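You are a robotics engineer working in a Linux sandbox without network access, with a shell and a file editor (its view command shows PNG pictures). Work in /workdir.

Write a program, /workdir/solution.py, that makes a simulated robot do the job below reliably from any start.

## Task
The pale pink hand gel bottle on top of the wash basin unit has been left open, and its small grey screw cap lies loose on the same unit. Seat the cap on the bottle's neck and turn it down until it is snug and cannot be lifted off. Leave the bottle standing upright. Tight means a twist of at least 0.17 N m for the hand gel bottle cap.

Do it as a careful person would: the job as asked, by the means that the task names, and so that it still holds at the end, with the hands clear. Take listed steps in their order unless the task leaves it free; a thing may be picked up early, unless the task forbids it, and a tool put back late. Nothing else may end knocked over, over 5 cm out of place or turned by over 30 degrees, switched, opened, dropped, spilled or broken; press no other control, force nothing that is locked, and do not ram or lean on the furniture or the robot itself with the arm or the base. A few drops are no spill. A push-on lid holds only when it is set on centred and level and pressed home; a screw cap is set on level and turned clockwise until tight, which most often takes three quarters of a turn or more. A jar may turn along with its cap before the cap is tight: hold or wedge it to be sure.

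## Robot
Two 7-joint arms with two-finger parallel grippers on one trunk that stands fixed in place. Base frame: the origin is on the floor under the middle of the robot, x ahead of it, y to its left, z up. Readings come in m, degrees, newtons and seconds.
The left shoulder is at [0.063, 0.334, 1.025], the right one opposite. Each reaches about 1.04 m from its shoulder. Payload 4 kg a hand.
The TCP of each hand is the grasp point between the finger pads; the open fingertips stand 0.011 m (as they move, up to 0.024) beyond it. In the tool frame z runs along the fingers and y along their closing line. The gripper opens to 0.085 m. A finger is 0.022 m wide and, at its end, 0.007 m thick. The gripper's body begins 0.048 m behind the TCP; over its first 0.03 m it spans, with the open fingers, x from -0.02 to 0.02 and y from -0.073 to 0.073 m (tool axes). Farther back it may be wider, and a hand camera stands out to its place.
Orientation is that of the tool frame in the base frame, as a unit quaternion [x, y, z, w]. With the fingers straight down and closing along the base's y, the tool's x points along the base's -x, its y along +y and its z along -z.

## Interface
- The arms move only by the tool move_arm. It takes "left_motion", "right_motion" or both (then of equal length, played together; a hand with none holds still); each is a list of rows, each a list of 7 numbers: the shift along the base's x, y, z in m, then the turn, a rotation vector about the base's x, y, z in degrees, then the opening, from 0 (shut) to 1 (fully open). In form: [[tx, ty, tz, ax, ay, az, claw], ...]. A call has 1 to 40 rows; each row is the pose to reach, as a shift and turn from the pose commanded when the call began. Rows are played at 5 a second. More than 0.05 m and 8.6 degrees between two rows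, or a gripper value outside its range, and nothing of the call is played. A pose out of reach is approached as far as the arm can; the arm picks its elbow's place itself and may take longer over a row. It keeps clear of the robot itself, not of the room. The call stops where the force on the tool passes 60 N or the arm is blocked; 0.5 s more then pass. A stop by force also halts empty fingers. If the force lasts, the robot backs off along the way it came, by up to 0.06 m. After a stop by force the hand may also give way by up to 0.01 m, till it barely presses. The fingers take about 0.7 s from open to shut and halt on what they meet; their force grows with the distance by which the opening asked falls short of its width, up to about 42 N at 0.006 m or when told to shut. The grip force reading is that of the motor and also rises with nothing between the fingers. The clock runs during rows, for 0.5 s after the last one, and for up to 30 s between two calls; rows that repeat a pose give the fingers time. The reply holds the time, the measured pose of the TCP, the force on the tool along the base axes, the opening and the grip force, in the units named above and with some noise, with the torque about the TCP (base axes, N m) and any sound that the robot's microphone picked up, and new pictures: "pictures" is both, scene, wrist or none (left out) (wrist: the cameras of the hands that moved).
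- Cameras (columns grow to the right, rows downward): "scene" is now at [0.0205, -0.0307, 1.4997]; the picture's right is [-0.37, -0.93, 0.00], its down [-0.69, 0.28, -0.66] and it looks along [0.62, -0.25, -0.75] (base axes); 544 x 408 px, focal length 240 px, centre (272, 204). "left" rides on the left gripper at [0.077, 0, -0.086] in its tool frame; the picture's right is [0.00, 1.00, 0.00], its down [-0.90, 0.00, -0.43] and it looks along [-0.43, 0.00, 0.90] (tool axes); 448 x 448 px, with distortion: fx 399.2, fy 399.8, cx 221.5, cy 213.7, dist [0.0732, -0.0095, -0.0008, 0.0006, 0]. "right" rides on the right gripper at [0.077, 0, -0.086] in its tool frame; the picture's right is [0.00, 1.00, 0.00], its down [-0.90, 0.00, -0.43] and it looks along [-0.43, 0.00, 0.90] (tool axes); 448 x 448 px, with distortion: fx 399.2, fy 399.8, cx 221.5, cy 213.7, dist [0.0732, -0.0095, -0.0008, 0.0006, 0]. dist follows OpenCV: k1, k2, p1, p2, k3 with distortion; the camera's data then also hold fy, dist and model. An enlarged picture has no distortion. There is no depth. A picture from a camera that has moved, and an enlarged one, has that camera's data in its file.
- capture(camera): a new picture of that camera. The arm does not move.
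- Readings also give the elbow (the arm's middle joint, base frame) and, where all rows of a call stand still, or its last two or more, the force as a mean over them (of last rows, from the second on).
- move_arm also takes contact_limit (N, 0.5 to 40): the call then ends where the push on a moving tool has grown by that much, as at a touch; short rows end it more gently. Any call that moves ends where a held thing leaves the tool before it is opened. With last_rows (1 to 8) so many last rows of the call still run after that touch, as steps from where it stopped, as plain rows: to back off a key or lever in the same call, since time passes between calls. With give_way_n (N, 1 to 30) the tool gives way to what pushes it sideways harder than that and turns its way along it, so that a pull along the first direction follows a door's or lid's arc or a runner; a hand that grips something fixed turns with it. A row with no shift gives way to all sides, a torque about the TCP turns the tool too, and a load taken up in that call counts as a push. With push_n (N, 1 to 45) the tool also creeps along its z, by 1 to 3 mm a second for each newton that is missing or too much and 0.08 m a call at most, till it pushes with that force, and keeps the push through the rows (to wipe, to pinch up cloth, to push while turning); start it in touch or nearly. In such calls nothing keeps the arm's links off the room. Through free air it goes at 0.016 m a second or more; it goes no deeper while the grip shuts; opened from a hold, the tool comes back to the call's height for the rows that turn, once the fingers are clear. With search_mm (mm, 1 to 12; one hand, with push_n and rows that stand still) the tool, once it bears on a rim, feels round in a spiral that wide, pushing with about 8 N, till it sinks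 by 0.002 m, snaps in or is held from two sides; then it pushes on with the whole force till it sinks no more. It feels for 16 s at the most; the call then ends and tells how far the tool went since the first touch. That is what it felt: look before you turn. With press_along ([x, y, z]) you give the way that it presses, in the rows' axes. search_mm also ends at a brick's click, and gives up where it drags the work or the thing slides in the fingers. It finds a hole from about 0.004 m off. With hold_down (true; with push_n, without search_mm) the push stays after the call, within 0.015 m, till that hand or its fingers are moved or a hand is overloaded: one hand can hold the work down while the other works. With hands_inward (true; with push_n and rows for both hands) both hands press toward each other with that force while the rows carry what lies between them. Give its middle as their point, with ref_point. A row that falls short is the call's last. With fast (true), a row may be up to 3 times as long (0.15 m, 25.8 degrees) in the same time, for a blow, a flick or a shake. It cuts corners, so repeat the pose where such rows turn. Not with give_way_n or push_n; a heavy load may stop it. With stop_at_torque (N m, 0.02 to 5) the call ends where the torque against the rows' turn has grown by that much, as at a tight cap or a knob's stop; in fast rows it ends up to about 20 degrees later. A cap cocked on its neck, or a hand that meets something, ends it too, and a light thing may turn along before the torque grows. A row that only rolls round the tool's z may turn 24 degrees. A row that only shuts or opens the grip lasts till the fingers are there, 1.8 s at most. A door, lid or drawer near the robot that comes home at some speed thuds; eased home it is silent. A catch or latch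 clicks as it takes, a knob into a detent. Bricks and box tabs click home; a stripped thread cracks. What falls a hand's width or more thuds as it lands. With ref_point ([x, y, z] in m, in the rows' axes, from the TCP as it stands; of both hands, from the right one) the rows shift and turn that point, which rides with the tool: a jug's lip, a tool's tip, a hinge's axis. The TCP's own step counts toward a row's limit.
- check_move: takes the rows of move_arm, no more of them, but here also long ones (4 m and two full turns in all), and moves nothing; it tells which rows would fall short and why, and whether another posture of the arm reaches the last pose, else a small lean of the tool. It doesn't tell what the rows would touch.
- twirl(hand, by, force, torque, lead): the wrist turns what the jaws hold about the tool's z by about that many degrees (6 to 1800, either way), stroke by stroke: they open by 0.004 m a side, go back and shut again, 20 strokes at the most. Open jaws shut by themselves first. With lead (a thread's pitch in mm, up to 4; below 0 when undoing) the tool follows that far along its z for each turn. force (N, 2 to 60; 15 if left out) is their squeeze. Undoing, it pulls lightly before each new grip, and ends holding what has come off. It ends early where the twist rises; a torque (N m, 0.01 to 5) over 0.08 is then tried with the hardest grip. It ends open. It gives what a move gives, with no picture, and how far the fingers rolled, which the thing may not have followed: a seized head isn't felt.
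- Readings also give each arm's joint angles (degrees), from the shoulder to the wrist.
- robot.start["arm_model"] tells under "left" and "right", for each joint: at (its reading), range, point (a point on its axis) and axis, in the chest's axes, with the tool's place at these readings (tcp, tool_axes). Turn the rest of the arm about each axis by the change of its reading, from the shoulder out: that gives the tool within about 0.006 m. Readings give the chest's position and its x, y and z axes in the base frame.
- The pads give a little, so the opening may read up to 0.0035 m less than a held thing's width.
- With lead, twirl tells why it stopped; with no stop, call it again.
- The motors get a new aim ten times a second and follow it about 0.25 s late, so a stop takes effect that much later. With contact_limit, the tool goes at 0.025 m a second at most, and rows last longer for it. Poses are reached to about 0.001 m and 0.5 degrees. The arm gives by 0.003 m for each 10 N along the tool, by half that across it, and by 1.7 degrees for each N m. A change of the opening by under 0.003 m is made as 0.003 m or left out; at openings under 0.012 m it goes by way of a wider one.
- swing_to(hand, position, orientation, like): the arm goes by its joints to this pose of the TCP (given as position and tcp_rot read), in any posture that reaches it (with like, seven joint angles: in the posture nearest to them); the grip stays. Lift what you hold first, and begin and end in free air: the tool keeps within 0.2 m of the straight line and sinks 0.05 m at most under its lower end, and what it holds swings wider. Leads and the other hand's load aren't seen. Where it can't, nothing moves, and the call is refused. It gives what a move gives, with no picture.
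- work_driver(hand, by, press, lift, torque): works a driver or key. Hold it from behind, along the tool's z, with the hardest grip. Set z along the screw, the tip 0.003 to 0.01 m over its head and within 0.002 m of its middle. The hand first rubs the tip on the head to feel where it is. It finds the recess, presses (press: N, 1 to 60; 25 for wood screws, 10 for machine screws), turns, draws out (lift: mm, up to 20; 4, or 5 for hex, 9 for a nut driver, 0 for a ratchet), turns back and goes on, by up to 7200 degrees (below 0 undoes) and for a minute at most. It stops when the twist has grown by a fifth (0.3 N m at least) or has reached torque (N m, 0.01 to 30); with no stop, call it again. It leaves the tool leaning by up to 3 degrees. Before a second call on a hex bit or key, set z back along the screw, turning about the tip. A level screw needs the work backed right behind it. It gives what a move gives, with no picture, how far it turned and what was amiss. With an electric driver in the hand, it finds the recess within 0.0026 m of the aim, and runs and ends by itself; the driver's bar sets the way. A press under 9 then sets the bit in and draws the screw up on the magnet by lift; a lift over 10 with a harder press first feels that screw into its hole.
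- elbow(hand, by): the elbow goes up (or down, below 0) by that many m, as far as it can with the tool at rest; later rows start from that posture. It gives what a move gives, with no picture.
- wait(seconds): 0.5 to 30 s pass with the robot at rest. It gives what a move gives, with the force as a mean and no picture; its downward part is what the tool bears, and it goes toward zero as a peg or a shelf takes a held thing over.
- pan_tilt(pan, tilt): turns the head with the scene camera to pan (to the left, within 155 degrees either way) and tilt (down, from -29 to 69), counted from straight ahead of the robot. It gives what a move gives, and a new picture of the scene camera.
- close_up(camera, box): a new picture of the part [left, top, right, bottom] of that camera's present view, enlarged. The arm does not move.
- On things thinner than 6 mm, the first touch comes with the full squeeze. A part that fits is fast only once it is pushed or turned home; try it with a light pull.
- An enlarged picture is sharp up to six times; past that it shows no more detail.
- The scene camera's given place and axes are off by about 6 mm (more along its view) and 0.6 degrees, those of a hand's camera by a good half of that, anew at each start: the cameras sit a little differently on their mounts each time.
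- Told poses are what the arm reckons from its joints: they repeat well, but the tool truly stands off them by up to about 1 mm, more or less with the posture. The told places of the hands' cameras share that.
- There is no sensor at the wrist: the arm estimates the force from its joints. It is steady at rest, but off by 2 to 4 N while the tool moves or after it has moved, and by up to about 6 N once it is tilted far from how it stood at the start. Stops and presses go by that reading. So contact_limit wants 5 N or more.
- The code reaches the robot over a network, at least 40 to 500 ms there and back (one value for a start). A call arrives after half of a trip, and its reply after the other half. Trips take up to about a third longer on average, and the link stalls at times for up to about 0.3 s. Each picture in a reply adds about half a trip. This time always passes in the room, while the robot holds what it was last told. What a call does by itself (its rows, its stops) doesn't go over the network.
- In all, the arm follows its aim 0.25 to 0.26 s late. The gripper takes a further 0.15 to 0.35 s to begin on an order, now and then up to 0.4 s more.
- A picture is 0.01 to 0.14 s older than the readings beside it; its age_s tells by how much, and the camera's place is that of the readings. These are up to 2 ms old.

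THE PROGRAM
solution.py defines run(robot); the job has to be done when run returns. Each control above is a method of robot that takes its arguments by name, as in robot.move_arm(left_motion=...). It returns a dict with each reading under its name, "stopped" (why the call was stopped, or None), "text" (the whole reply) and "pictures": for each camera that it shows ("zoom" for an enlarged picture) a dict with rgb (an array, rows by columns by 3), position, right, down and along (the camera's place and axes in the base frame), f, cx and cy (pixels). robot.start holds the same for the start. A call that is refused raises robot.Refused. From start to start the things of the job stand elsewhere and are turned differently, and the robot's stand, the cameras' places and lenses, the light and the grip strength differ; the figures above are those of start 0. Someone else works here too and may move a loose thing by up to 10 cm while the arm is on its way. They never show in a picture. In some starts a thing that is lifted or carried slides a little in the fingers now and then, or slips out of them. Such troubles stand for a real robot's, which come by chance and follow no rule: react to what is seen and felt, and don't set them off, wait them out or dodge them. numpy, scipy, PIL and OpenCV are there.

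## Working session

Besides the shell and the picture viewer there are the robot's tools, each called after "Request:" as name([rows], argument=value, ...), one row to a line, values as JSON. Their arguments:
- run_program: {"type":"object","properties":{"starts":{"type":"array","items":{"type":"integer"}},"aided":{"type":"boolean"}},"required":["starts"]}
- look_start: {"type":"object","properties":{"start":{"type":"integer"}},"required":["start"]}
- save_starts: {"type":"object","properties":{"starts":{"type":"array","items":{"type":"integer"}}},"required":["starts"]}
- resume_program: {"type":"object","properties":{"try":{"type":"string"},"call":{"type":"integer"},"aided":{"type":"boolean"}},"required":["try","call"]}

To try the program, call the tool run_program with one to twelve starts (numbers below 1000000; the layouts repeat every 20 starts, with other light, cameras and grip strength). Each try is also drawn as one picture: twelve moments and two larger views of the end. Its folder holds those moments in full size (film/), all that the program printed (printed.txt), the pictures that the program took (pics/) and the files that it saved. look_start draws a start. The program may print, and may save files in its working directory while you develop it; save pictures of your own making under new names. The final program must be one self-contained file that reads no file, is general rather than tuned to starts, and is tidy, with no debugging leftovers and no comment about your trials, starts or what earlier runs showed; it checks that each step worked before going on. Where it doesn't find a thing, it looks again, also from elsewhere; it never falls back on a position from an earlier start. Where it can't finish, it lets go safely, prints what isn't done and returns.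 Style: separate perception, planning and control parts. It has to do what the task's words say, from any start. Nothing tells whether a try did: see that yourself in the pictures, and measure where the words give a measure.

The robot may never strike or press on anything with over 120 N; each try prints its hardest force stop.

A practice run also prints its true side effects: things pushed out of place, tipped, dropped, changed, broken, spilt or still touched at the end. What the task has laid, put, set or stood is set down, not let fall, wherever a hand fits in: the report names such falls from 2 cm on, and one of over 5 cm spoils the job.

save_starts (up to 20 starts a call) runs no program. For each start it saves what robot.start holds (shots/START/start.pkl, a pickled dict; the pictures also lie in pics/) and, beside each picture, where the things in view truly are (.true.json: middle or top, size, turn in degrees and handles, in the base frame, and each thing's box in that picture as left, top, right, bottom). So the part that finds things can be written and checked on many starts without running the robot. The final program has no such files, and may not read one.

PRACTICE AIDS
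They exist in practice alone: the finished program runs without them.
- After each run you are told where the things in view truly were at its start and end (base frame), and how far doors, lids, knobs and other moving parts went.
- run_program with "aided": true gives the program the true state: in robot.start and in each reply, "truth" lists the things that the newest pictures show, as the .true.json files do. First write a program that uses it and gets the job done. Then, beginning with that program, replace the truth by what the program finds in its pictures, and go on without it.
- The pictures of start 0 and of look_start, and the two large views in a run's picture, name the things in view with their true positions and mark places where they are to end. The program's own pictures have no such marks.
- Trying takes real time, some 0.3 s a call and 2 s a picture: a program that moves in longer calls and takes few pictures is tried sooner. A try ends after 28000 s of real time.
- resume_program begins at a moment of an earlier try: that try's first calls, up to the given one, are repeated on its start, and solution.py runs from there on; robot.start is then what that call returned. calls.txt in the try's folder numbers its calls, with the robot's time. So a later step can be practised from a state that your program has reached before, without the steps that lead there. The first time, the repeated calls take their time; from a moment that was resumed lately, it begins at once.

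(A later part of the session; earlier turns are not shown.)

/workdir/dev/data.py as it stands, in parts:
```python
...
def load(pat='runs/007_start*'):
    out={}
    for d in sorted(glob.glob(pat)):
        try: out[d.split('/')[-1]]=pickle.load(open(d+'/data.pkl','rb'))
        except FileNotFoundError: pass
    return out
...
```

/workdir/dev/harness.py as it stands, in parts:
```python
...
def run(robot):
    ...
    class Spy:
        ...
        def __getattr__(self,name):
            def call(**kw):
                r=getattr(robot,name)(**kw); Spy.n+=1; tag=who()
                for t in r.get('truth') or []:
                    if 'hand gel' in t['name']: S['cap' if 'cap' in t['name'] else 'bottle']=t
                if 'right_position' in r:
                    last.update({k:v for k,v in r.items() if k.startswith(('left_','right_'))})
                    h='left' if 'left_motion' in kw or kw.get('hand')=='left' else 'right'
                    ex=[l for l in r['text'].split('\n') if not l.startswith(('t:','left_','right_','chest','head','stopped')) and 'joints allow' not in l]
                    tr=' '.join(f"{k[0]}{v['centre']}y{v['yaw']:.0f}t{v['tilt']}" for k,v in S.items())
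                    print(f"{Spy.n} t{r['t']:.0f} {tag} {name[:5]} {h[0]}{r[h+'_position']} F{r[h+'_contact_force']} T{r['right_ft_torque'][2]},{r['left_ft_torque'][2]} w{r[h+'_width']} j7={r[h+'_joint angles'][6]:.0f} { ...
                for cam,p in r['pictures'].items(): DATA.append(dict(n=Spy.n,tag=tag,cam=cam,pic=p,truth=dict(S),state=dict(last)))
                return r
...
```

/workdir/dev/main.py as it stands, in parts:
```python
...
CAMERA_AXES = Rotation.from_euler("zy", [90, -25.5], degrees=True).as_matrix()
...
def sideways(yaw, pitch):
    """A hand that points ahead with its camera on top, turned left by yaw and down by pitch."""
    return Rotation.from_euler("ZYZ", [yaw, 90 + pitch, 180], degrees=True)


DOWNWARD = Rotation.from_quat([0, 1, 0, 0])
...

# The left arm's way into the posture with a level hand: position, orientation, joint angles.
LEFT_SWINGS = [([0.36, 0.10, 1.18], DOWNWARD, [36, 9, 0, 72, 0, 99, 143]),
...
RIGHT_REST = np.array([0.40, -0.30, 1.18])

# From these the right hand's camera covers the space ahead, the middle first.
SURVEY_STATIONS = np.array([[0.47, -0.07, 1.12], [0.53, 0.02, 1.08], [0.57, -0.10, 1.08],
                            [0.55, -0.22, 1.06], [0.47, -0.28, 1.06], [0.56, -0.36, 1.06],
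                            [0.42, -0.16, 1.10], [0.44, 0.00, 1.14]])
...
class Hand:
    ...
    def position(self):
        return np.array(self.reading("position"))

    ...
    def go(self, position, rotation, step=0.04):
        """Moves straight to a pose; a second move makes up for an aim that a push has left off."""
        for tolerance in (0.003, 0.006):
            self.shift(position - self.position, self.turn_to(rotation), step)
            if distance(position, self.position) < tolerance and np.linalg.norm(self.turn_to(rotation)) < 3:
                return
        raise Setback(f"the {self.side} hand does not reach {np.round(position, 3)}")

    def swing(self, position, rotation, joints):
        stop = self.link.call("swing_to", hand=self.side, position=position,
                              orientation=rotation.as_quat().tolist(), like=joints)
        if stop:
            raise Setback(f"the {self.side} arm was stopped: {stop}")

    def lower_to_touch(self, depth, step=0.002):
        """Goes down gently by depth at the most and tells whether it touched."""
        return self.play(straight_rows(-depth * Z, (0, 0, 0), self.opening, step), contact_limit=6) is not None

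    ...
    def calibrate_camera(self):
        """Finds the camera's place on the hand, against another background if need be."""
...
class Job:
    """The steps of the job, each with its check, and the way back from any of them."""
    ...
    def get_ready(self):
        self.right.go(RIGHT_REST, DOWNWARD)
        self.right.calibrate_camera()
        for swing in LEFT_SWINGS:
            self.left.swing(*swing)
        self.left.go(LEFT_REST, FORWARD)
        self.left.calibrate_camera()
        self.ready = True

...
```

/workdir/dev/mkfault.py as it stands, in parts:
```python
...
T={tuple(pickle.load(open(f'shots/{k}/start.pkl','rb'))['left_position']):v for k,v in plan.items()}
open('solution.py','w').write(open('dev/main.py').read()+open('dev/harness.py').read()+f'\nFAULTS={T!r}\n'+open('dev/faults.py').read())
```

```bash
cd /workdir && cat > dev/t30.py <<'EOF'
import pickle,glob,numpy as np
np.set_printoptions(precision=3,suppress=True,linewidth=200)
R=[];L=[];P=[];N=[]
for f in sorted(glob.glob('shots/*/start.pkl'),key=lambda f:int(f.split('/')[1])):
    s=pickle.load(open(f,'rb')); n=int(f.split('/')[1])
    R.append(s['right_joint angles']);L.append(s['left_joint angles']);P.append(s['left_position']+s['right_position']+list(s['chest position']));N.append(n)
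R,L,P=map(np.array,(R,L,P))
print(len(N))
for nm,A in (('R',R),('L',L),('P',P)):
    print(nm,'min',A.min(0));print(nm,'med',np.median(A,0));print(nm,'max',A.max(0))
for nm,A in (('R',R),('L',L)):
    m=np.median(A,0)
    for n,a in zip(N,A):
        if np.abs(a-m).max()>45: print(nm,n,a)
s=pickle.load(open('shots/305557/start.pkl','rb'))
for side in ('left','right'):
    m=s['arm_model'][side]
    print(side,[j['range'] for j in (m['joints'] if 'joints' in m else m)])
EOF
python dev/t30.py
```

```text
121
R min [-43.3 -21.6 -80.4  69.2  -0.1  82.5 139. ]
R med [  4.8  12.8 -31.1  76.7   7.8  94.2 145.7]
R max [136.4  29.6  91.7  87.1  29.2 102.5 156.2]
L min [-50.1 -34.  -88.8  68.8  -0.3  85.3 125.7]
L med [  2.5   9.7 -24.7  78.8   4.9  94.1 149. ]
L max [128.1  36.   74.1  93.3  36.3 101.9 166.2]
P min [ 0.317  0.105  1.092  0.326 -0.295  1.072 -0.    -0.     1.025]
P med [ 0.402  0.18   1.151  0.409 -0.155  1.151  0.     0.     1.025]
P max [ 0.461  0.289  1.201  0.471 -0.083  1.202  0.     0.     1.025]
R 305557 [136.4 -21.6  91.7  80.1  21.9  98.4 139. ]
R 600211 [-43.3  29.6 -80.4  81.3  29.2  92.8 145.7]
L 14 [-50.1  18.  -87.   81.   18.2  97.5 145.7]
L 19 [128.1 -34.   72.9  93.3  32.5  96.7 125.7]
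L 101 [-40.5  27.1 -73.5  82.5  25.9  89.3 148.6]
L 106 [-34.2  26.4 -83.3  84.9  26.3  91.5 132.5]
L 136 [-42.3  36.  -88.8  81.9  36.3  95.7 138. ]
L 143 [123.6 -28.7  74.1  89.2  27.6  98.2 132.6]
L 148 [-42.5  13.1 -71.   88.8  12.4  86.8 151.4]
L 530064 [-35.3  26.8 -83.8  87.1  26.7  89.7 132. ]
L 640295 [-34.9  24.1 -82.7  80.5  24.1  95.6 135.5]
L 710193 [-43.1  20.2 -84.3  80.2  20.3  97.1 141.8]Traceback (most recent call last):
  File "/workdir/dev/t30.py", line 18, in <module>
    print(side,[j['range'] for j in (m['joints'] if 'joints' in m else m)])
                ~^^^^^^^^^
TypeError: string indices must be integers, not 'str'
```

```bash
cd /workdir && cat > dev/t31.py <<'EOF'
import pickle,glob,numpy as np,collections
np.set_printoptions(precision=0,suppress=True,linewidth=200)
s=pickle.load(open('shots/305557/start.pkl','rb'))
m=s['arm_model']['right']; print({k:(v if k in('range','at') else '..') for k,v in m.items()} if isinstance(m,dict) else m)
D=collections.defaultdict(list)
for f in sorted(glob.glob('runs/01[0-4]_*/data.pkl')):
    seen=set()
    for d in pickle.load(open(f,'rb')):
        if 'right_joint angles' not in d['state']: continue
        k=(d['tag'],d['cam'])
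        D[k].append(d['state']['right_joint angles']+d['state']['left_joint angles'])
for k,v in D.items():
    v=np.array(v)
    if len(v)>10: print(k,len(v),'\n  min',v.min(0),'\n  med',np.median(v,0),'\n  max',v.max(0))
EOF
python dev/t31.py
```

```text
{'at': [136.38, -21.58, 91.73, 80.07, 21.86, 98.44, 139.0], 'range': [[-175.0, 175.0], [-126.0, 126.0], [-175.0, 175.0], [2.0, 145.0], [-175.0, 175.0], [-117.0, 117.0], [-175.0, 175.0]], 'point': '..', 'axis': '..', 'slides': '..', 'tcp': '..', 'tool_axes': '..'}
('get_ready', 'right') 24 
  min [-51.   4. -72.  76.  -1.  98. 162. -33. -29. -64.  72.  -0.  86. 133.] 
  med [ -9.   5. -16.  77.   1.  98. 174.   4.   9. -19.  78.   3.  95. 149.] 
  max [ 13.  13.   9.  78.  12. 100. 176. 124.  19.  74.  89.  28. 102. 165.]
('get_ready', 'left') 24 
  min [-51.   4. -72.  76.  -1.  98. 162.  83.  52.  -8. 143. -89. -93. -16.] 
  med [ -9.   5. -16.  77.   1.  98. 174.  86.  52.  -4. 143. -89. -90. -15.] 
  max [ 13.  13.   9.  78.  12. 100. 176.  90.  53.   0. 143. -88. -86. -14.]
('pick_cap/survey', 'right') 82 
  min [-26.  14. -58.  38.   0.  78. 125.  83.  52.  -8. 143. -89. -93. -16.] 
  med [ 22.  31. -32.  61.  15.  96. 140.  86.  52.  -5. 143. -89. -90. -15.] 
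  max [ 36.  48.  -0.  87.  37. 104. 175.  90.  53.   0. 143. -88. -86. -14.]
('pick_cap', 'right') 48 
  min [  7.  36. -55.  36.   0.  66. 119.  83.  52.  -8. 143. -89. -93. -16.] 
  med [ 28.  46. -23.  61.  17.  80. 134.  86.  52.  -4. 143. -89. -90. -15.] 
  max [ 39.  55.  -1.  79.  39.  96. 145.  90.  53.   0. 143. -88. -86. -14.]
('hold_bottle/look_for_bottle', 'left') 74 
  min [-18.  32. -56.  65.   2.  57. 130.  55.  52.  -8. 105. -89. -93. -16.] 
  med [  8.  38. -26.  86.  19.  63. 145.  69.  59.   6. 126. -65. -82.  -9.] 
  max [ 23.  45.  -2.  93.  38.  84. 160.  90.  61.  18. 143. -47. -68.   9.]
('hold_bottle/grip_bottle/look_between_fingers', 'left') 48 
  min [-17.  32. -56.  65.   2.  57. 130.  51.  58.   8.  97. -61. -78.  -8.] 
  med [  8.  38. -25.  86.  18.  63. 145.  57.  60.  14. 110. -51. -70.   2.] 
  max [ 23.  45.  -2.  93.  38.  84. 160.  62.  63.  20. 122. -43. -63.  10.]
('bring_bottle_within_reach/grip_bottle/look_between_fingers', 'left') 44 
  min [-14.  32. -56.  75.   2.  57. 130.  58.  58.   7. 112. -58. -82. -10.] 
  med [  8.  38. -24.  86.  16.  62. 145.  62.  59.  11. 114. -56. -76.   0.] 
  max [ 23.  45.  -2.  91.  38.  69. 160.  65.  60.  15. 126. -54. -71.   4.]
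('seat_cap/cap_at_fingers', 'right') 11 
  min [ 15.  52. -48.  32.   7.  96. 135.  58.  59.   7. 104. -60. -81. -10.] 
  med [ 28.  54. -26.  32.  21.  97. 140.  61.  59.  10. 113. -56. -74.   1.] 
  max [ 34.  57.  -8.  37.  40.  99. 147.  64.  60.  15. 125. -54. -71.  10.]
('seat_cap/cap_over_foot', 'left') 50 
  min [ 14.  52. -48.  34.   5.  90. 134.  58.  59.   7. 104. -60. -81. -10.] 
  med [ 27.  54. -29.  36.  23.  94. 139.  61.  59.  10. 113. -56. -74.   1.] 
  max [ 34.  57.  -6.  43.  40.  97. 147.  64.  60.  15. 125. -54. -71.  10.]
('turn_cap_down/straddle_cap/cap_at_fingers', 'right') 46 
  min [ 15.  52. -52.  34.   2.  90. 126.  58.  58.   7. 104. -60. -81. -10.] 
  med [ 27.  54. -27.  37.  21.  92. 139.  62.  59.  11. 114. -56. -75.   1.] 
  max [ 36.  59.  -3.  44.  42.  96. 147.  64.  61.  15. 126. -54. -71.  10.]
('turn_cap_down/cap_over_foot', 'left') 23 
  min [ 15.  52. -52.  37.  10.  89. 127.  58.  59.   7. 104. -60. -81. -10.] 
  med [ 26.  54. -29.  38.  23.  91. 138.  62.  59.  11. 114. -56. -75.   1.] 
  max [ 32.  59. -13.  43.  42.  96. 145.  64.  61.  15. 126. -54. -71.  10.]
('try_pull/cap_over_foot', 'left') 46 
  min [ 15.  52. -52.  37.  10.  89. 127.  58.  58.   7. 104. -60. -81. -10.] 
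  med [ 26.  54. -29.  38.  23.  91. 138.  62.  59.  11. 114. -56. -75.   1.] 
  max [ 32.  59. -13.  43.  42.  96. 145.  64.  61.  15. 126. -54. -71.  10.]
('inspect', 'left') 23 
  min [ -8.  34. -59.  64.   9.  79. 129.  62.  57.   2. 114. -72. -88. -15.] 
  med [  7.  37. -33.  65.  19.  81. 146.  69.  59.   8. 123. -64. -81.  -3.] 
  max [ 14.  44. -14.  69.  37.  86. 156.  74.  60.  16. 134. -54. -75.   5.]
('seat_cap/line_up_cap/cap_at_fingers', 'right') 12 
  min [ 21.  52. -45.  31.   2.  95. 134.  59.  59.   8. 112. -57. -81. -10.] 
  med [ 29.  53. -23.  33.  18.  96. 138.  62.  59.  11. 124. -55. -77.  -6.] 
  max [ 36.  57.  -2.  33.  37.  99. 147.  64.  60.  15. 126. -54. -71.   3.]
('seat_cap/line_up_cap/cap_over_foot', 'left') 25 
  min [ 20.  51. -45.  32.   2.  92. 134.  59.  59.   8. 112. -57. -81. -10.] 
  med [ 28.  54. -23.  34.  18.  94. 138.  62.  59.  11. 124. -55. -76.  -5.] 
  max [ 36.  57.  -2.  36.  36.  98. 146.  64.  60.  15. 126. -54. -71.   3.]
('seat_cap/cap_is_seated/cap_over_foot', 'left') 16 
  min [ 20.  51. -45.  34.   2.  91. 133.  59.  59.   8. 112. -57. -81. -10.] 
  med [ 29.  53. -23.  36.  18.  92. 138.  62.  59.  11. 124. -55. -77.  -6.] 
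  max [ 36.  57.  -3.  38.  36.  96. 147.  64.  60.  15. 126. -54. -71.   3.]
```

```bash
cd /workdir && python - <<'EOF'
p='dev/main.py'
s=open(p).read()
old=s[s.index("# The left arm's way into the posture"):s.index("# From these the right hand's camera")]
new='''# Each arm's way into its working posture, whichever it begins in: position, orientation, joint angles.
RIGHT_SWING = ([0.40, -0.30, 1.18], DOWNWARD, [-30, 7, -40, 77, 4, 98, 170])
LEFT_SWINGS = [([0.36, 0.10, 1.18], DOWNWARD, [36, 9, 0, 72, 0, 99, 143]),
               ([0.50, 0.00, 1.10], sideways(-22, 15), [55, 13, 9, 132, -30, -42, 16])]
LEFT_REST = np.array([0.37, 0.08, 0.96])

'''
s=s.replace(old,new)
s=s.replace("        self.right.go(RIGHT_REST, DOWNWARD)\n","        self.right.swing(*RIGHT_SWING)\n")
open(p,'w').write(s)
EOF
grep -n RIGHT_REST dev/main.py; sed -i "s/ and 'joints allow' not in l\]/ and 'joints allow' not in l]+[r[h+'_joint angles']]/" dev/harness.py
cat > dev/short.py <<'EOF'

def run(robot):
    job=Job(robot)
    def pr(tag): 
        r=job.link.readings
        print(tag,round(r['t'],1),np.round(r['right_joint angles']).astype(int).tolist(),np.round(r['left_joint angles']).astype(int).tolist())
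    job.get_ready(); pr('ready')
    for st in SURVEY_STATIONS: job.right.go(st,DOWNWARD)
    pr('surveyed')
EOF
cat dev/main.py dev/short.py > solution.py
```

```text
(no output)
```

Request:
run_program(starts=[305557,600211,14,19,136,143,530064,710193], aided=true)

```text
start 305557: the program ran to its end; ended at 38 s after 16 calls; force stops 0; side effects: none; picture: runs/024_start305557/film.png
truly, at the start (base frame, m): hand gel bottle middle [0.621, 0.002, 0.894], turned -55.0 degrees; hand gel bottle cap middle [0.52, -0.005, 0.836], turned 180.0 degrees; hot basin tap middle [0.8, -0.225, 0.945], turned to 0.0 degrees (shut 0.0, open 150.0)
truly, at the end (base frame, m): hand gel bottle middle [0.621, 0.002, 0.894], turned -55.0 degrees; hand gel bottle cap middle [0.52, -0.005, 0.836], turned 180.0 degrees
truly, parts that move: hot basin tap turns from 0 (shut) to 150 (open) degrees: 0 at the start, 0 to 0 on the way, 0 at the end; washing machine start button slides from 0 (shut) to 2 (open) mm: -0 at the start, -0 to -0 on the way, -0 at the end; yellow toothbrush button slides from 0 (shut) to 3 (open) mm: -0 at the start, -0 to -0 on the way, -0 at the end; cold basin tap turns from 0 (shut) to 150 (open) degrees: 0 at the start, 0 to 0 on the way, 0 at the end
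ready 22.6 [-26, 6, -36, 77, 4, 98, 171] [88, 52, -2, 143, -89, -88, -15]
surveyed 38.0 [21, 33, -44, 52, 23, 102, 124] [88, 52, -2, 143, -89, -88, -15]

start 600211: the program ran to its end; ended at 35 s after 16 calls; force stops 0; side effects: none; picture: runs/024_start600211/film.png
truly, at the start (base frame, m): hand gel bottle middle [0.624, -0.048, 0.894], turned -58.0 degrees; hand gel bottle cap middle [0.52, -0.055, 0.836], turned 180.0 degrees; hot basin tap middle [0.8, -0.275, 0.945], turned to 0.0 degrees (shut 0.0, open 150.0); basin plug middle [0.615, -0.452, 0.73], turned 180.0 degrees; washing machine start button middle [0.414, 0.358, 0.76], slid to -0.0 (shut 0.0, open 0.002)
truly, at the end (base frame, m): hand gel bottle middle [0.624, -0.048, 0.894], turned -58.0 degrees; hand gel bottle cap middle [0.52, -0.055, 0.836], turned 180.0 degrees
truly, parts that move: hot basin tap turns from 0 (shut) to 150 (open) degrees: 0 at the start, 0 to 0 on the way, 0 at the end; washing machine start button slides from 0 (shut) to 2 (open) mm: -0 at the start, -0 to -0 on the way, -0 at the end; yellow toothbrush button slides from 0 (shut) to 3 (open) mm: -0 at the start, -0 to -0 on the way, -0 at the end
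ready 18.5 [-30, 7, -40, 76, 4, 99, 170] [85, 52, -6, 143, -89, -91, -15]
surveyed 35.1 [21, 33, -45, 52, 23, 103, 124] [85, 52, -6, 143, -89, -91, -15]

start 14: the program ran to its end; ended at 35 s after 16 calls; force stops 0; side effects: none; picture: runs/024_start14/film.png
truly, at the start (base frame, m): hand gel bottle middle [0.606, 0.053, 0.894], turned -103.0 degrees; hand gel bottle cap middle [0.52, 0.045, 0.836], turned 180.0 degrees; hot basin tap middle [0.8, -0.175, 0.945], turned to 0.0 degrees (shut 0.0, open 150.0)
truly, at the end (base frame, m): hand gel bottle middle [0.606, 0.053, 0.894], turned -103.0 degrees; hand gel bottle cap middle [0.52, 0.045, 0.836], turned 180.0 degrees; hot basin tap middle [0.8, -0.175, 0.945], turned to 0.0 degrees (shut 0.0, open 150.0)
truly, parts that move: hot basin tap turns from 0 (shut) to 150 (open) degrees: 0 at the start, 0 to 0 on the way, 0 at the end; washing machine start button slides from 0 (shut) to 2 (open) mm: -0 at the start, -0 to -0 on the way, -0 at the end; yellow toothbrush button slides from 0 (shut) to 3 (open) mm: -0 at the start, -0 to -0 on the way, -0 at the end; cold basin tap turns from 0 (shut) to 150 (open) degrees: 0 at the start, 0 to 0 on the way, 0 at the end
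ready 19.9 [-25, 6, -34, 77, 3, 98, 172] [86, 52, -4, 143, -89, -90, -15]
surveyed 35.3 [21, 33, -45, 52, 23, 102, 124] [87, 52, -4, 143, -89, -90, -15]

start 19: the program ran to its end; ended at 44 s after 16 calls; force stops 0; side effects: none; picture: runs/024_start19/film.png
truly, at the start (base frame, m): hand gel bottle middle [0.717, 0.051, 0.894], turned 105.0 degrees; hand gel bottle cap middle [0.57, 0.045, 0.836], turned 180.0 degrees; washing machine start button middle [0.464, 0.458, 0.76], slid to -0.0 (shut 0.0, open 0.002)
truly, at the end (base frame, m): hand gel bottle middle [0.717, 0.051, 0.894], turned 105.0 degrees; hand gel bottle cap middle [0.57, 0.045, 0.836], turned 180.0 degrees
truly, parts that move: washing machine start button slides from 0 (shut) to 2 (open) mm: -0 at the start, -0 to -0 on the way, -0 at the end; hot basin tap turns from 0 (shut) to 150 (open) degrees: 0 at the start, 0 to 0 on the way, 0 at the end; yellow toothbrush button slides from 0 (shut) to 3 (open) mm: -0 at the start, -0 to -0 on the way, -0 at the end
ready 24.3 [-28, 6, -38, 76, 4, 99, 171] [87, 52, -3, 143, -89, -89, -15]
surveyed 43.8 [22, 33, -44, 52, 23, 102, 124] [87, 52, -3, 143, -89, -89, -15]

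start 136: the program ran to its end; ended at 40 s after 16 calls; force stops 0; side effects: none; picture: runs/024_start136/film.png
truly, at the start (base frame, m): hand gel bottle middle [0.623, 0.054, 0.894], turned -100.0 degrees; hand gel bottle cap middle [0.52, 0.045, 0.836], turned -180.0 degrees; washing machine start button middle [0.414, 0.458, 0.76], slid to -0.0 (shut 0.0, open 0.002); wheeled storage box middle [0.72, 0.584, 1.027], turned 180.0 degrees
truly, at the end (base frame, m): hand gel bottle middle [0.623, 0.054, 0.894], turned -100.0 degrees; hand gel bottle cap middle [0.52, 0.045, 0.836], turned -180.0 degrees; hot basin tap middle [0.8, -0.175, 0.945], turned to 0.0 degrees (shut 0.0, open 150.0)
truly, parts that move: washing machine start button slides from 0 (shut) to 2 (open) mm: -0 at the start, -0 to -0 on the way, -0 at the end; hot basin tap turns from 0 (shut) to 150 (open) degrees: 0 at the start, 0 to 0 on the way, 0 at the end; yellow toothbrush button slides from 0 (shut) to 3 (open) mm: -0 at the start, -0 to -0 on the way, -0 at the end; cold basin tap turns from 0 (shut) to 150 (open) degrees: 0 at the start, 0 to 0 on the way, 0 at the end
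ready 23.0 [-29, 6, -38, 77, 4, 98, 171] [86, 52, -5, 143, -89, -90, -15]
surveyed 40.2 [21, 33, -44, 52, 23, 102, 125] [86, 52, -5, 143, -89, -90, -15]

start 143: the program ran to its end; ended at 36 s after 16 calls; force stops 0; side effects: none; picture: runs/024_start143/film.png
truly, at the start (base frame, m): hand gel bottle middle [0.605, 0.058, 0.894], turned -172.0 degrees; hand gel bottle cap middle [0.52, 0.045, 0.836], turned 180.0 degrees; washing machine start button middle [0.414, 0.458, 0.76], slid to -0.0 (shut 0.0, open 0.002)
truly, at the end (base frame, m): hand gel bottle middle [0.605, 0.058, 0.894], turned -172.0 degrees; hand gel bottle cap middle [0.52, 0.045, 0.836], turned 180.0 degrees; hot basin tap middle [0.8, -0.175, 0.945], turned to 0.0 degrees (shut 0.0, open 150.0)
truly, parts that move: washing machine start button slides from 0 (shut) to 2 (open) mm: -0 at the start, -0 to -0 on the way, -0 at the end; hot basin tap turns from 0 (shut) to 150 (open) degrees: 0 at the start, 0 to 0 on the way, 0 at the end; yellow toothbrush button slides from 0 (shut) to 3 (open) mm: -0 at the start, -0 to -0 on the way, -0 at the end; cold basin tap turns from 0 (shut) to 150 (open) degrees: 0 at the start, 0 to 0 on the way, 0 at the end
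ready 20.8 [-28, 6, -37, 77, 4, 98, 171] [88, 52, -2, 143, -89, -88, -14]
surveyed 35.4 [21, 33, -45, 52, 23, 102, 124] [88, 52, -2, 143, -89, -88, -14]

start 530064: the program ran to its end; ended at 41 s after 16 calls; force stops 0; side effects: none; picture: runs/024_start530064/film.png
truly, at the start (base frame, m): hand gel bottle middle [0.671, 0.001, 0.894], turned 161.0 degrees; hand gel bottle cap middle [0.57, -0.005, 0.836], turned -180.0 degrees; washing machine start button middle [0.464, 0.408, 0.76], slid to -0.0 (shut 0.0, open 0.002)
truly, at the end (base frame, m): hand gel bottle middle [0.671, 0.001, 0.894], turned 161.0 degrees; hand gel bottle cap middle [0.57, -0.005, 0.836], turned -180.0 degrees
truly, parts that move: washing machine start button slides from 0 (shut) to 2 (open) mm: -0 at the start, -0 to -0 on the way, -0 at the end; hot basin tap turns from 0 (shut) to 150 (open) degrees: 0 at the start, 0 to 0 on the way, 0 at the end; yellow toothbrush button slides from 0 (shut) to 3 (open) mm: -0 at the start, -0 to -0 on the way, -0 at the end
ready 21.7 [-29, 6, -39, 77, 4, 98, 171] [89, 52, 0, 143, -89, -86, -15]
surveyed 40.6 [21, 33, -44, 53, 23, 102, 124] [89, 52, 0, 143, -89, -86, -15]

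start 710193: the program ran to its end; ended at 39 s after 16 calls; force stops 0; side effects: none; picture: runs/024_start710193/film.png
truly, at the start (base frame, m): hand gel bottle middle [0.672, 0.058, 0.894], turned -178.0 degrees; hand gel bottle cap middle [0.57, 0.045, 0.836], turned 180.0 degrees
truly, at the end (base frame, m): hand gel bottle middle [0.672, 0.058, 0.894], turned -178.0 degrees; hand gel bottle cap middle [0.57, 0.045, 0.836], turned 180.0 degrees
truly, parts that move: washing machine start button slides from 0 (shut) to 2 (open) mm: -0 at the start, -0 to -0 on the way, -0 at the end; hot basin tap turns from 0 (shut) to 150 (open) degrees: 0 at the start, 0 to 0 on the way, 0 at the end; yellow toothbrush button slides from 0 (shut) to 3 (open) mm: -0 at the start, -0 to -0 on the way, -0 at the end
ready 23.7 [-28, 6, -38, 77, 4, 98, 171] [89, 52, -1, 143, -89, -87, -15]
surveyed 38.9 [21, 33, -44, 52, 22, 102, 125] [89, 52, -1, 143, -89, -87, -15]
```

```bash
cd /workdir && cat > dev/t32.py <<'EOF'
import pickle,glob,numpy as np,collections,sys
sys.path.insert(0,'dev')
import main as M
from scipy.spatial.transform import Rotation as R
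np.set_printoptions(precision=4,suppress=True,linewidth=200)
K=collections.Counter();rows=[];N=[]
for f in sorted(glob.glob('shots/*/start.pkl'),key=lambda f:int(f.split('/')[1])):
    s=pickle.load(open(f,'rb')); n=int(f.split('/')[1])
    for side in('left','right'):
        p=s['pictures'][side]
        K[(tuple(sorted(p)),p['rgb'].shape,p.get('model'))]+=1
        A=R.from_quat(s[side+'_tcp_rot']).as_matrix()
        pl=A.T@(np.array(p['position'])-s[side+'_position'])
        ax=A.T@np.column_stack([p['right'],p['down'],p['along']])
        d=R.from_matrix(M.CAMERA_AXES.T@ax).as_rotvec(degrees=True)
        rgb=p['rgb']
        rows.append([*(pl-M.CAMERA_PLACE)*1000,*d,p['f'],p['cx'],p['cy'],p['dist'][0],np.quantile(rgb.mean(2),.92),(rgb.max(2)>250).mean()]);N.append((n,side))
rows=np.array(rows);print(K)
np.set_printoptions(precision=2)
print('min',rows.min(0));print('sd ',rows.std(0));print('med',np.median(rows,0));print('max',rows.max(0))
for c,sg in((10,1),(11,-1)):
    print([(N[i],round(rows[i,c],2)) for i in np.argsort(sg*rows[:,c])[:6]])
print([(N[i],rows[i,:3].round(1).tolist()) for i in np.argsort(-np.abs(rows[:,:3]).max(1))[:6]])
EOF
python dev/t32.py
```

```text
Counter({(('age_s', 'along', 'cx', 'cy', 'dist', 'down', 'f', 'fy', 'model', 'position', 'rgb', 'right'), (448, 448, 3), 'radial'): 242})
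min [ -1.7   -1.3   -0.56  -0.11  -0.17  -0.15 399.2  221.5  213.7    0.07 147.33   0.  ]
sd  [ 0.69  0.65  0.22  0.06  0.06  0.06  0.    0.    0.    0.   20.52  0.04]
med [ -0.23   0.03  -0.2    0.02   0.    -0.   399.2  221.5  213.7    0.07 206.5    0.  ]
max [  1.2    1.47   1.85   0.19   0.16   0.14 399.2  221.5  213.7    0.07 255.     0.5 ]
[((630274, 'left'), np.float64(147.33)), ((703077, 'right'), np.float64(151.33)), ((152, 'right'), np.float64(160.67)), ((102, 'right'), np.float64(165.67)), ((122, 'left'), np.float64(165.67)), ((117, 'left'), np.float64(167.0))]
[((133, 'left'), np.float64(0.5)), ((123, 'right'), np.float64(0.18)), ((0, 'right'), np.float64(0.16)), ((128, 'left'), np.float64(0.15)), ((143, 'right'), np.float64(0.11)), ((157, 'left'), np.float64(0.11))]
[((140, 'left'), [-1.7, 0.8, 1.8]), ((18, 'right'), [-1.7, -0.3, 1.2]), ((159, 'left'), [-1.6, -0.3, -0.4]), ((131, 'left'), [-1.6, -0.3, 0.1]), ((4, 'left'), [-1.6, 0.1, -0.1]), ((510022, 'left'), [-0.4, 1.5, 0.1])]
```

```bash
cd /workdir && python - <<'EOF'
p='dev/main.py'
s=open(p).read()
old=s[s.index("# Each arm's way into its working posture"):s.index("LEFT_REST = ")]
new='''# Postures on the way to the work, each as position, orientation and joint angles.
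RIGHT_UPRIGHT = (np.array([0.40, -0.30, 1.18]), DOWNWARD, [-30, 7, -40, 77, 4, 98, 170])
LEFT_UPRIGHT = (np.array([0.36, 0.10, 1.18]), DOWNWARD, [36, 9, 0, 72, 0, 99, 143])
LEFT_LEVEL = (np.array([0.50, 0.00, 1.10]), sideways(-22, 15), [55, 13, 9, 132, -30, -42, 16])
'''
s=s.replace(old,new)
s=s.replace('hand=self.side, position=position,\n','hand=self.side, position=position.tolist(),\n')
s=s.replace('''    def lower_to_touch(self''','''    def take_posture(self, position, rotation, joints):
        """Swings into a posture from any other; if that fails from afar, it goes there straight first."""
        try:
            self.swing(position, rotation, joints)
        except Setback:
            self.go(position, rotation)
            self.swing(position, rotation, joints)

    def lower_to_touch(self''')
s=s.replace('''        self.right.swing(*RIGHT_SWING)
        self.right.calibrate_camera()
        for swing in LEFT_SWINGS:
            self.left.swing(*swing)
''','''        self.right.take_posture(*RIGHT_UPRIGHT)
        self.right.calibrate_camera()
        self.left.take_posture(*LEFT_UPRIGHT)
        self.left.swing(*LEFT_LEVEL)
''')
open(p,'w').write(s)
EOF
diff dev/main_v3.py dev/main.py; cp dev/main.py solution.py; python -c "import solution"
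```

```text
331,333c331,334
< # The left arm's way into the posture with a level hand: position, orientation, joint angles.
< LEFT_SWINGS = [([0.36, 0.10, 1.18], DOWNWARD, [36, 9, 0, 72, 0, 99, 143]),
<                ([0.50, 0.00, 1.10], sideways(-22, 15), [55, 13, 9, 132, -30, -42, 16])]
---
> # Postures on the way to the work, each as position, orientation and joint angles.
> RIGHT_UPRIGHT = (np.array([0.40, -0.30, 1.18]), DOWNWARD, [-30, 7, -40, 77, 4, 98, 170])
> LEFT_UPRIGHT = (np.array([0.36, 0.10, 1.18]), DOWNWARD, [36, 9, 0, 72, 0, 99, 143])
> LEFT_LEVEL = (np.array([0.50, 0.00, 1.10]), sideways(-22, 15), [55, 13, 9, 132, -30, -42, 16])
335d335
< RIGHT_REST = np.array([0.40, -0.30, 1.18])
459c459
<         stop = self.link.call("swing_to", hand=self.side, position=position,
---
>         stop = self.link.call("swing_to", hand=self.side, position=position.tolist(),
463a464,471
>     def take_posture(self, position, rotation, joints):
>         """Swings into a posture from any other; if that fails from afar, it goes there straight first."""
>         try:
>             self.swing(position, rotation, joints)
>         except Setback:
>             self.go(position, rotation)
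>             self.swing(position, rotation, joints)
> 
523c531
<         self.right.go(RIGHT_REST, DOWNWARD)
---
>         self.right.take_posture(*RIGHT_UPRIGHT)
525,526c533,534
<         for swing in LEFT_SWINGS:
<             self.left.swing(*swing)
---
>         self.left.take_posture(*LEFT_UPRIGHT)
>         self.left.swing(*LEFT_LEVEL)
```

Request:
run_program(starts=[305557,630274,703077,600211,640295,510022])

```text
start 305557: the program ran to its end; ended at 132 s after 78 calls; force stops 0; side effects: none; picture: runs/025_start305557/film.png
truly, at the start (base frame, m): hand gel bottle middle [0.621, 0.002, 0.894], turned -55.0 degrees; hand gel bottle cap middle [0.52, -0.005, 0.836], turned 180.0 degrees; hot basin tap middle [0.8, -0.225, 0.945], turned to 0.0 degrees (shut 0.0, open 150.0)
truly, at the end (base frame, m): hand gel bottle middle [0.621, 0.002, 0.895], turned -54.0 degrees; hand gel bottle cap middle [0.621, 0.002, 0.957], turned -90.0 degrees; hot basin tap middle [0.8, -0.225, 0.945], turned to 0.0 degrees (shut 0.0, open 150.0); night oil bottle cap middle [0.865, -0.009, 0.936], turned -80.0 degrees; nail brush middle [0.875, -0.099, 0.841], turned -100.0 degrees; night oil bottle middle [0.865, -0.009, 0.884], turned -80.0 degrees; yellow toothbrush button middle [0.915, -0.068, 0.95], slid to -0.0 (shut 0.0, open 0.003); cold basin tap middle [0.8, -0.427, 0.945], turned to 0.0 degrees (shut 0.0, open 150.0); toothbrush beaker middle [0.915, -0.169, 0.881], turned -90.0 degrees; toothpaste tube middle [0.931, -0.181, 0.924], turned -90.0 degrees; electric toothbrush middle [0.93, -0.074, 0.96], turned -110.0 degrees; basin plug middle [0.615, -0.402, 0.73], turned 180.0 degrees; face wash tube middle [0.925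, -0.337, 0.917], turned -110.0 degrees; cleansing water bottle cap middle [0.95, 0.006, 1.007], turned -80.0 degrees; cleansing water bottle middle [0.95, 0.006, 0.92], turned -80.0 degrees
truly, parts that move: hot basin tap turns from 0 (shut) to 150 (open) degrees: 0 at the start, 0 to 0 on the way, 0 at the end; washing machine start button slides from 0 (shut) to 2 (open) mm: -0 at the start, -0 to -0 on the way, -0 at the end; yellow toothbrush button slides from 0 (shut) to 3 (open) mm: -0 at the start, -0 to -0 on the way, -0 at the end; cold basin tap turns from 0 (shut) to 150 (open) degrees: 0 at the start, 0 to 0 on the way, 0 at the end
Done: the cap is tight on the upright bottle.

start 630274: the program ran to its end; ended at 125 s after 77 calls; force stops 0; side effects: none; picture: runs/025_start630274/film.png
truly, at the start (base frame, m): hand gel bottle middle [0.606, 0.053, 0.894], turned -103.0 degrees; hand gel bottle cap middle [0.52, 0.045, 0.836], turned 180.0 degrees; washing machine start button middle [0.414, 0.458, 0.76], slid to -0.0 (shut 0.0, open 0.002)
truly, at the end (base frame, m): hand gel bottle middle [0.607, 0.055, 0.895], turned -103.0 degrees; hand gel bottle cap middle [0.607, 0.055, 0.957], turned -89.0 degrees; hot basin tap middle [0.8, -0.175, 0.945], turned to 0.0 degrees (shut 0.0, open 150.0); night oil bottle cap middle [0.865, 0.041, 0.936], turned -80.0 degrees; nail brush middle [0.875, -0.049, 0.841], turned -100.0 degrees; night oil bottle middle [0.865, 0.041, 0.884], turned -80.0 degrees; cold basin tap middle [0.8, -0.377, 0.945], turned to 0.0 degrees (shut 0.0, open 150.0); basin plug middle [0.615, -0.352, 0.73], turned 180.0 degrees; yellow toothbrush button middle [0.915, -0.018, 0.95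], slid to -0.0 (shut 0.0, open 0.003); toothbrush beaker middle [0.915, -0.119, 0.881], turned -90.0 degrees; toothpaste tube middle [0.931, -0.131, 0.924], turned -90.0 degrees; electric toothbrush middle [0.93, -0.024, 0.96], turned -110.0 degrees; face wash tube middle [0.925, -0.287, 0.917], turned -110.0 degrees; cleansing water bottle cap middle [0.95, 0.056, 1.007], turned -80.0 degrees; cleansing water bottle middle [0.95, 0.056, 0.92], turned -80.0 degrees
truly, parts that move: washing machine start button slides from 0 (shut) to 2 (open) mm: -0 at the start, -0 to -0 on the way, -0 at the end; hot basin tap turns from 0 (shut) to 150 (open) degrees: 0 at the start, 0 to 0 on the way, 0 at the end; yellow toothbrush button slides from 0 (shut) to 3 (open) mm: -0 at the start, -0 to -0 on the way, -0 at the end; cold basin tap turns from 0 (shut) to 150 (open) degrees: 0 at the start, 0 to 0 on the way, 0 at the end
Done: the cap is tight on the upright bottle.

start 703077: the program ran to its end; ended at 136 s after 80 calls; force stops 0; side effects: none; picture: runs/025_start703077/film.png
truly, at the start (base frame, m): hand gel bottle middle [0.621, 0.002, 0.894], turned -55.0 degrees; hand gel bottle cap middle [0.52, -0.005, 0.836], turned 180.0 degrees; washing machine start button middle [0.414, 0.408, 0.76], slid to -0.0 (shut 0.0, open 0.002)
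truly, at the end (base frame, m): hand gel bottle middle [0.621, 0.002, 0.895], turned -55.0 degrees; hand gel bottle cap middle [0.621, 0.002, 0.957], turned -91.0 degrees; hot basin tap middle [0.8, -0.225, 0.945], turned to 0.0 degrees (shut 0.0, open 150.0); night oil bottle cap middle [0.865, -0.009, 0.936], turned -80.0 degrees; nail brush middle [0.875, -0.099, 0.841], turned -100.0 degrees; night oil bottle middle [0.865, -0.009, 0.884], turned -80.0 degrees; yellow toothbrush button middle [0.915, -0.068, 0.95], slid to -0.0 (shut 0.0, open 0.003); cold basin tap middle [0.8, -0.427, 0.945], turned to 0.0 degrees (shut 0.0, open 150.0); toothbrush beaker middle [0.915, -0.169, 0.881], turned -90.0 degrees; toothpaste tube middle [0.931, -0.181, 0.924], turned -90.0 degrees; electric toothbrush middle [0.93, -0.074, 0.96], turned -110.0 degrees; basin plug middle [0.615, -0.402, 0.73], turned 180.0 degrees; face wash tube middle [0.925, -0.337, 0.917], turned -110.0 degrees; cleansing water bottle cap middle [0.95, 0.006, 1.007], turned -80.0 degrees; cleansing water bottle middle [0.95, 0.006, 0.92], turned -80.0 degrees
truly, parts that move: washing machine start button slides from 0 (shut) to 2 (open) mm: -0 at the start, -0 to -0 on the way, -0 at the end; hot basin tap turns from 0 (shut) to 150 (open) degrees: 0 at the start, 0 to 0 on the way, 0 at the end; yellow toothbrush button slides from 0 (shut) to 3 (open) mm: -0 at the start, -0 to -0 on the way, -0 at the end; cold basin tap turns from 0 (shut) to 150 (open) degrees: 0 at the start, 0 to 0 on the way, 0 at the end
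Done: the cap is tight on the upright bottle.

start 600211: the program ran to its end; ended at 137 s after 68 calls; force stops 0; side effects: none; picture: runs/025_start600211/film.png
truly, at the start (base frame, m): hand gel bottle middle [0.624, -0.048, 0.894], turned -58.0 degrees; hand gel bottle cap middle [0.52, -0.055, 0.836], turned 180.0 degrees; hot basin tap middle [0.8, -0.275, 0.945], turned to 0.0 degrees (shut 0.0, open 150.0); basin plug middle [0.615, -0.452, 0.73], turned 180.0 degrees; washing machine start button middle [0.414, 0.358, 0.76], slid to -0.0 (shut 0.0, open 0.002)
truly, at the end (base frame, m): hand gel bottle middle [0.624, -0.048, 0.895], turned -59.0 degrees; hand gel bottle cap middle [0.624, -0.048, 0.957], turned -90.0 degrees; hot basin tap middle [0.8, -0.275, 0.945], turned to 0.0 degrees (shut 0.0, open 150.0); night oil bottle cap middle [0.865, -0.059, 0.936], turned -80.0 degrees; nail brush middle [0.875, -0.149, 0.841], turned -100.0 degrees; night oil bottle middle [0.865, -0.059, 0.884], turned -80.0 degrees; yellow toothbrush button middle [0.915, -0.118, 0.95], slid to -0.0 (shut 0.0, open 0.003); cold basin tap middle [0.8, -0.477, 0.945], turned to 0.0 degrees (shut 0.0, open 150.0); toothbrush beaker middle [0.915, -0.219, 0.881], turned -90.0 degrees; toothpaste tube middle [0.931, -0.231, 0.924], turned -90.0 degrees; electric toothbrush middle [0.93, -0.124, 0.96], turned -110.0 degrees; basin plug middle [0.615, -0.452, 0.73], turned 180.0 degrees; face wash tube middle [0.925, -0.387, 0.917], turned -110.0 degrees; cleansing water bottle cap middle [0.95, -0.044, 1.007], turned -80.0 degrees; cleansing water bottle middle [0.95, -0.044, 0.92], turned -80.0 degrees; toothbrush middle [0.905, -0.507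, 0.918], turned -90.0 degrees
truly, parts that move: hot basin tap turns from 0 (shut) to 150 (open) degrees: 0 at the start, 0 to 0 on the way, 0 at the end; washing machine start button slides from 0 (shut) to 2 (open) mm: -0 at the start, -0 to -0 on the way, -0 at the end; yellow toothbrush button slides from 0 (shut) to 3 (open) mm: -0 at the start, -0 to -0 on the way, -0 at the end; cold basin tap turns from 0 (shut) to 150 (open) degrees: 0 at the start, 0 to 0 on the way, 0 at the end
Done: the cap is tight on the upright bottle.

start 640295: the program ran to its end; ended at 152 s after 74 calls; force stops 0; side effects: none; picture: runs/025_start640295/film.png
truly, at the start (base frame, m): hand gel bottle middle [0.727, 0.002, 0.894], turned 176.0 degrees; hand gel bottle cap middle [0.57, -0.005, 0.836], turned 180.0 degrees; washing machine start button middle [0.464, 0.408, 0.76], slid to -0.0 (shut 0.0, open 0.002)
truly, at the end (base frame, m): hand gel bottle middle [0.728, 0.002, 0.895], turned 175.0 degrees; hand gel bottle cap middle [0.728, 0.002, 0.957], turned -91.0 degrees; night oil bottle cap middle [0.915, -0.009, 0.936], turned -80.0 degrees; basin plug middle [0.665, -0.402, 0.73], turned 180.0 degrees; nail brush middle [0.925, -0.099, 0.841], turned -100.0 degrees; cold basin tap middle [0.85, -0.427, 0.945], turned to 0.0 degrees (shut 0.0, open 150.0); night oil bottle middle [0.915, -0.009, 0.884], turned -80.0 degrees; yellow toothbrush button middle [0.965, -0.068, 0.95], slid to -0.0 (shut 0.0, open 0.003); toothbrush beaker middle [0.965, -0.169, 0.881], turned -90.0 degrees; toothpaste tube middle [0.981, -0.181, 0.924], turned -90.0 degrees; electric toothbrush middle [0.98, -0.074, 0.96], turned -110.0 degrees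; face wash tube middle [0.975, -0.337, 0.917], turned -110.0 degrees; cleansing water bottle cap middle [1.0, 0.006, 1.007], turned -80.0 degrees
truly, parts that move: washing machine start button slides from 0 (shut) to 2 (open) mm: -0 at the start, -0 to -0 on the way, -0 at the end; hot basin tap turns from 0 (shut) to 150 (open) degrees: 0 at the start, 0 to 0 on the way, 0 at the end; yellow toothbrush button slides from 0 (shut) to 3 (open) mm: -0 at the start, -0 to -0 on the way, -0 at the end; cold basin tap turns from 0 (shut) to 150 (open) degrees: 0 at the start, 0 to 0 on the way, 0 at the end
Done: the cap is tight on the upright bottle.

start 510022: the program ran to its end; ended at 151 s after 79 calls; force stops 0; side effects: none; picture: runs/025_start510022/film.png
truly, at the start (base frame, m): hand gel bottle middle [0.722, 0.008, 0.894], turned -167.0 degrees; hand gel bottle cap middle [0.57, -0.005, 0.836], turned 180.0 degrees
truly, at the end (base frame, m): hand gel bottle middle [0.733, 0.008, 0.895], turned -170.0 degrees; hand gel bottle cap middle [0.733, 0.008, 0.957], turned -88.0 degrees; hot basin tap middle [0.85, -0.225, 0.945], turned to 0.0 degrees (shut 0.0, open 150.0); night oil bottle cap middle [0.915, -0.009, 0.936], turned -80.0 degrees; basin plug middle [0.665, -0.402, 0.73], turned 180.0 degrees; nail brush middle [0.925, -0.099, 0.841], turned -100.0 degrees; night oil bottle middle [0.915, -0.009, 0.884], turned -80.0 degrees; cold basin tap middle [0.85, -0.427, 0.945], turned to 0.0 degrees (shut 0.0, open 150.0); yellow toothbrush button middle [0.965, -0.068, 0.95], slid to -0.0 (shut 0.0, open 0.003); toothbrush beaker middle [0.965, -0.169, 0.881], turned -90.0 degrees; toothpaste tube middle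 [0.981, -0.181, 0.924], turned -90.0 degrees; electric toothbrush middle [0.98, -0.074, 0.96], turned -110.0 degrees; face wash tube middle [0.975, -0.337, 0.917], turned -110.0 degrees
truly, parts that move: washing machine start button slides from 0 (shut) to 2 (open) mm: -0 at the start, -0 to -0 on the way, -0 at the end; hot basin tap turns from 0 (shut) to 150 (open) degrees: 0 at the start, 0 to 0 on the way, 0 at the end; yellow toothbrush button slides from 0 (shut) to 3 (open) mm: -0 at the start, -0 to -0 on the way, -0 at the end; cold basin tap turns from 0 (shut) to 150 (open) degrees: 0 at the start, 0 to 0 on the way, 0 at the end
Done: the cap is tight on the upright bottle.
```

```bash
cd /workdir && cat dev/main.py dev/harness.py > solution.py; cat dev/probe.py
```

```text
# ---- tightness probe (development only) ----
_nip=Job.nip_tight
def nip(self):
    _nip(self)
    R=self.link
    def state():
        T={t['name']:t for t in R.robot.capture(camera='left')['truth']}
        return T['hand gel bottle cap']['yaw']-T['hand gel bottle']['yaw']
    def tq(): return self.right.reading('ft_torque')[2],self.left.reading('ft_torque')[2]
    a=tq(); self.right.set_opening(0.045); z=tq(); y0=state()
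    print('released by',round(a[0]-z[0],2),round(z[1]-a[1],2))
    self.right.set_opening(0.0); z=tq()
    for name,turn,n in(('undo',1.5,12),('redo',-1.5,14)):
        out=[]
        for _ in range(n):
            self.right.shift(np.zeros(3),turn=turn*Z,rest=2); a=tq()
            out.append(f"{state()-y0:.0f}:{a[0]-z[0]:.2f}/{z[1]-a[1]:.2f}")
        print(name,*out)
Job.nip_tight=nip
```

Request:
run_program(starts=[510022,16742,48213], aided=true)

```text
start 510022: the program ran to its end; ended at 129 s after 78 calls; force stops 0; side effects: none; picture: runs/026_start510022/film.png
truly, at the start (base frame, m): hand gel bottle middle [0.722, 0.008, 0.894], turned -167.0 degrees; hand gel bottle cap middle [0.57, -0.005, 0.836], turned 180.0 degrees
truly, at the end (base frame, m): hand gel bottle middle [0.722, 0.007, 0.895], turned -167.0 degrees; hand gel bottle cap middle [0.722, 0.007, 0.957], turned -88.0 degrees; night oil bottle cap middle [0.915, -0.009, 0.936], turned -80.0 degrees; basin plug middle [0.665, -0.402, 0.73], turned 180.0 degrees; nail brush middle [0.925, -0.099, 0.841], turned -100.0 degrees; night oil bottle middle [0.915, -0.009, 0.884], turned -80.0 degrees; cold basin tap middle [0.85, -0.427, 0.945], turned to 0.0 degrees (shut 0.0, open 150.0); yellow toothbrush button middle [0.965, -0.068, 0.95], slid to -0.0 (shut 0.0, open 0.003); toothbrush beaker middle [0.965, -0.169, 0.881], turned -90.0 degrees; toothpaste tube middle [0.981, -0.181, 0.924], turned -90.0 degrees; electric toothbrush middle [0.98, -0.074, 0.96], turned -110.0 degrees; face wash tube middle [0.975, -0.337, 0.917], turned -110.0 degrees
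truly, parts that move: washing machine start button slides from 0 (shut) to 2 (open) mm: -0 at the start, -0 to -0 on the way, -0 at the end; hot basin tap turns from 0 (shut) to 150 (open) degrees: 0 at the start, 0 to 0 on the way, 0 at the end; yellow toothbrush button slides from 0 (shut) to 3 (open) mm: -0 at the start, -0 to -0 on the way, -0 at the end; cold basin tap turns from 0 (shut) to 150 (open) degrees: 0 at the start, 0 to 0 on the way, 0 at the end
Done: the cap is tight on the upright bottle.

start 16742: the program ran to its end; ended at 135 s after 82 calls; force stops 0; side effects: none; picture: runs/026_start16742/film.png
truly, at the start (base frame, m): hand gel bottle middle [0.722, 0.008, 0.894], turned -167.0 degrees; hand gel bottle cap middle [0.57, -0.005, 0.836], turned 180.0 degrees
truly, at the end (base frame, m): hand gel bottle middle [0.721, 0.008, 0.895], turned -170.0 degrees; hand gel bottle cap middle [0.721, 0.008, 0.957], turned -90.0 degrees; night oil bottle cap middle [0.915, -0.009, 0.936], turned -80.0 degrees; basin plug middle [0.665, -0.402, 0.73], turned 180.0 degrees; nail brush middle [0.925, -0.099, 0.841], turned -100.0 degrees; night oil bottle middle [0.915, -0.009, 0.884], turned -80.0 degrees; cold basin tap middle [0.85, -0.427, 0.945], turned to 0.0 degrees (shut 0.0, open 150.0); yellow toothbrush button middle [0.965, -0.068, 0.95], slid to -0.0 (shut 0.0, open 0.003); toothbrush beaker middle [0.965, -0.169, 0.881], turned -90.0 degrees; toothpaste tube middle [0.981, -0.181, 0.924], turned -90.0 degrees; electric toothbrush middle [0.98, -0.074, 0.96], turned -110.0 degrees; face wash tube middle [0.975, -0.337, 0.917], turned -110.0 degrees
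truly, parts that move: hot basin tap turns from 0 (shut) to 150 (open) degrees: 0 at the start, 0 to 0 on the way, 0 at the end; washing machine start button slides from 0 (shut) to 2 (open) mm: -0 at the start, -0 to -0 on the way, -0 at the end; yellow toothbrush button slides from 0 (shut) to 3 (open) mm: -0 at the start, -0 to -0 on the way, -0 at the end; cold basin tap turns from 0 (shut) to 150 (open) degrees: 0 at the start, 0 to 0 on the way, 0 at the end
Done: the cap is tight on the upright bottle.

start 48213: the program ran to its end; ended at 131 s after 77 calls; force stops 0; side effects: none; picture: runs/026_start48213/film.png
truly, at the start (base frame, m): hand gel bottle middle [0.672, 0.058, 0.894], turned -178.0 degrees; hand gel bottle cap middle [0.57, 0.045, 0.836], turned 180.0 degrees
truly, at the end (base frame, m): hand gel bottle middle [0.672, 0.059, 0.895], turned -178.0 degrees; hand gel bottle cap middle [0.672, 0.059, 0.957], turned -90.0 degrees; hot basin tap middle [0.85, -0.175, 0.945], turned to 0.0 degrees (shut 0.0, open 150.0); basin plug middle [0.665, -0.352, 0.73], turned 180.0 degrees; night oil bottle cap middle [0.915, 0.041, 0.936], turned -80.0 degrees; cold basin tap middle [0.85, -0.377, 0.945], turned to 0.0 degrees (shut 0.0, open 150.0); night oil bottle middle [0.915, 0.041, 0.884], turned -80.0 degrees; nail brush middle [0.925, -0.049, 0.841], turned -100.0 degrees; yellow toothbrush button middle [0.965, -0.018, 0.95], slid to -0.0 (shut 0.0, open 0.003); toothbrush beaker middle [0.965, -0.119, 0.881], turned -90.0 degrees; toothpaste tube middle [0.981, -0.131, 0.924], turned -90.0 degrees
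truly, parts that move: hot basin tap turns from 0 (shut) to 150 (open) degrees: 0 at the start, 0 to 0 on the way, 0 at the end; yellow toothbrush button slides from 0 (shut) to 3 (open) mm: -0 at the start, -0 to -0 on the way, -0 at the end; cold basin tap turns from 0 (shut) to 150 (open) degrees: 0 at the start, 0 to 0 on the way, 0 at the end
Done: the cap is tight on the upright bottle.
```

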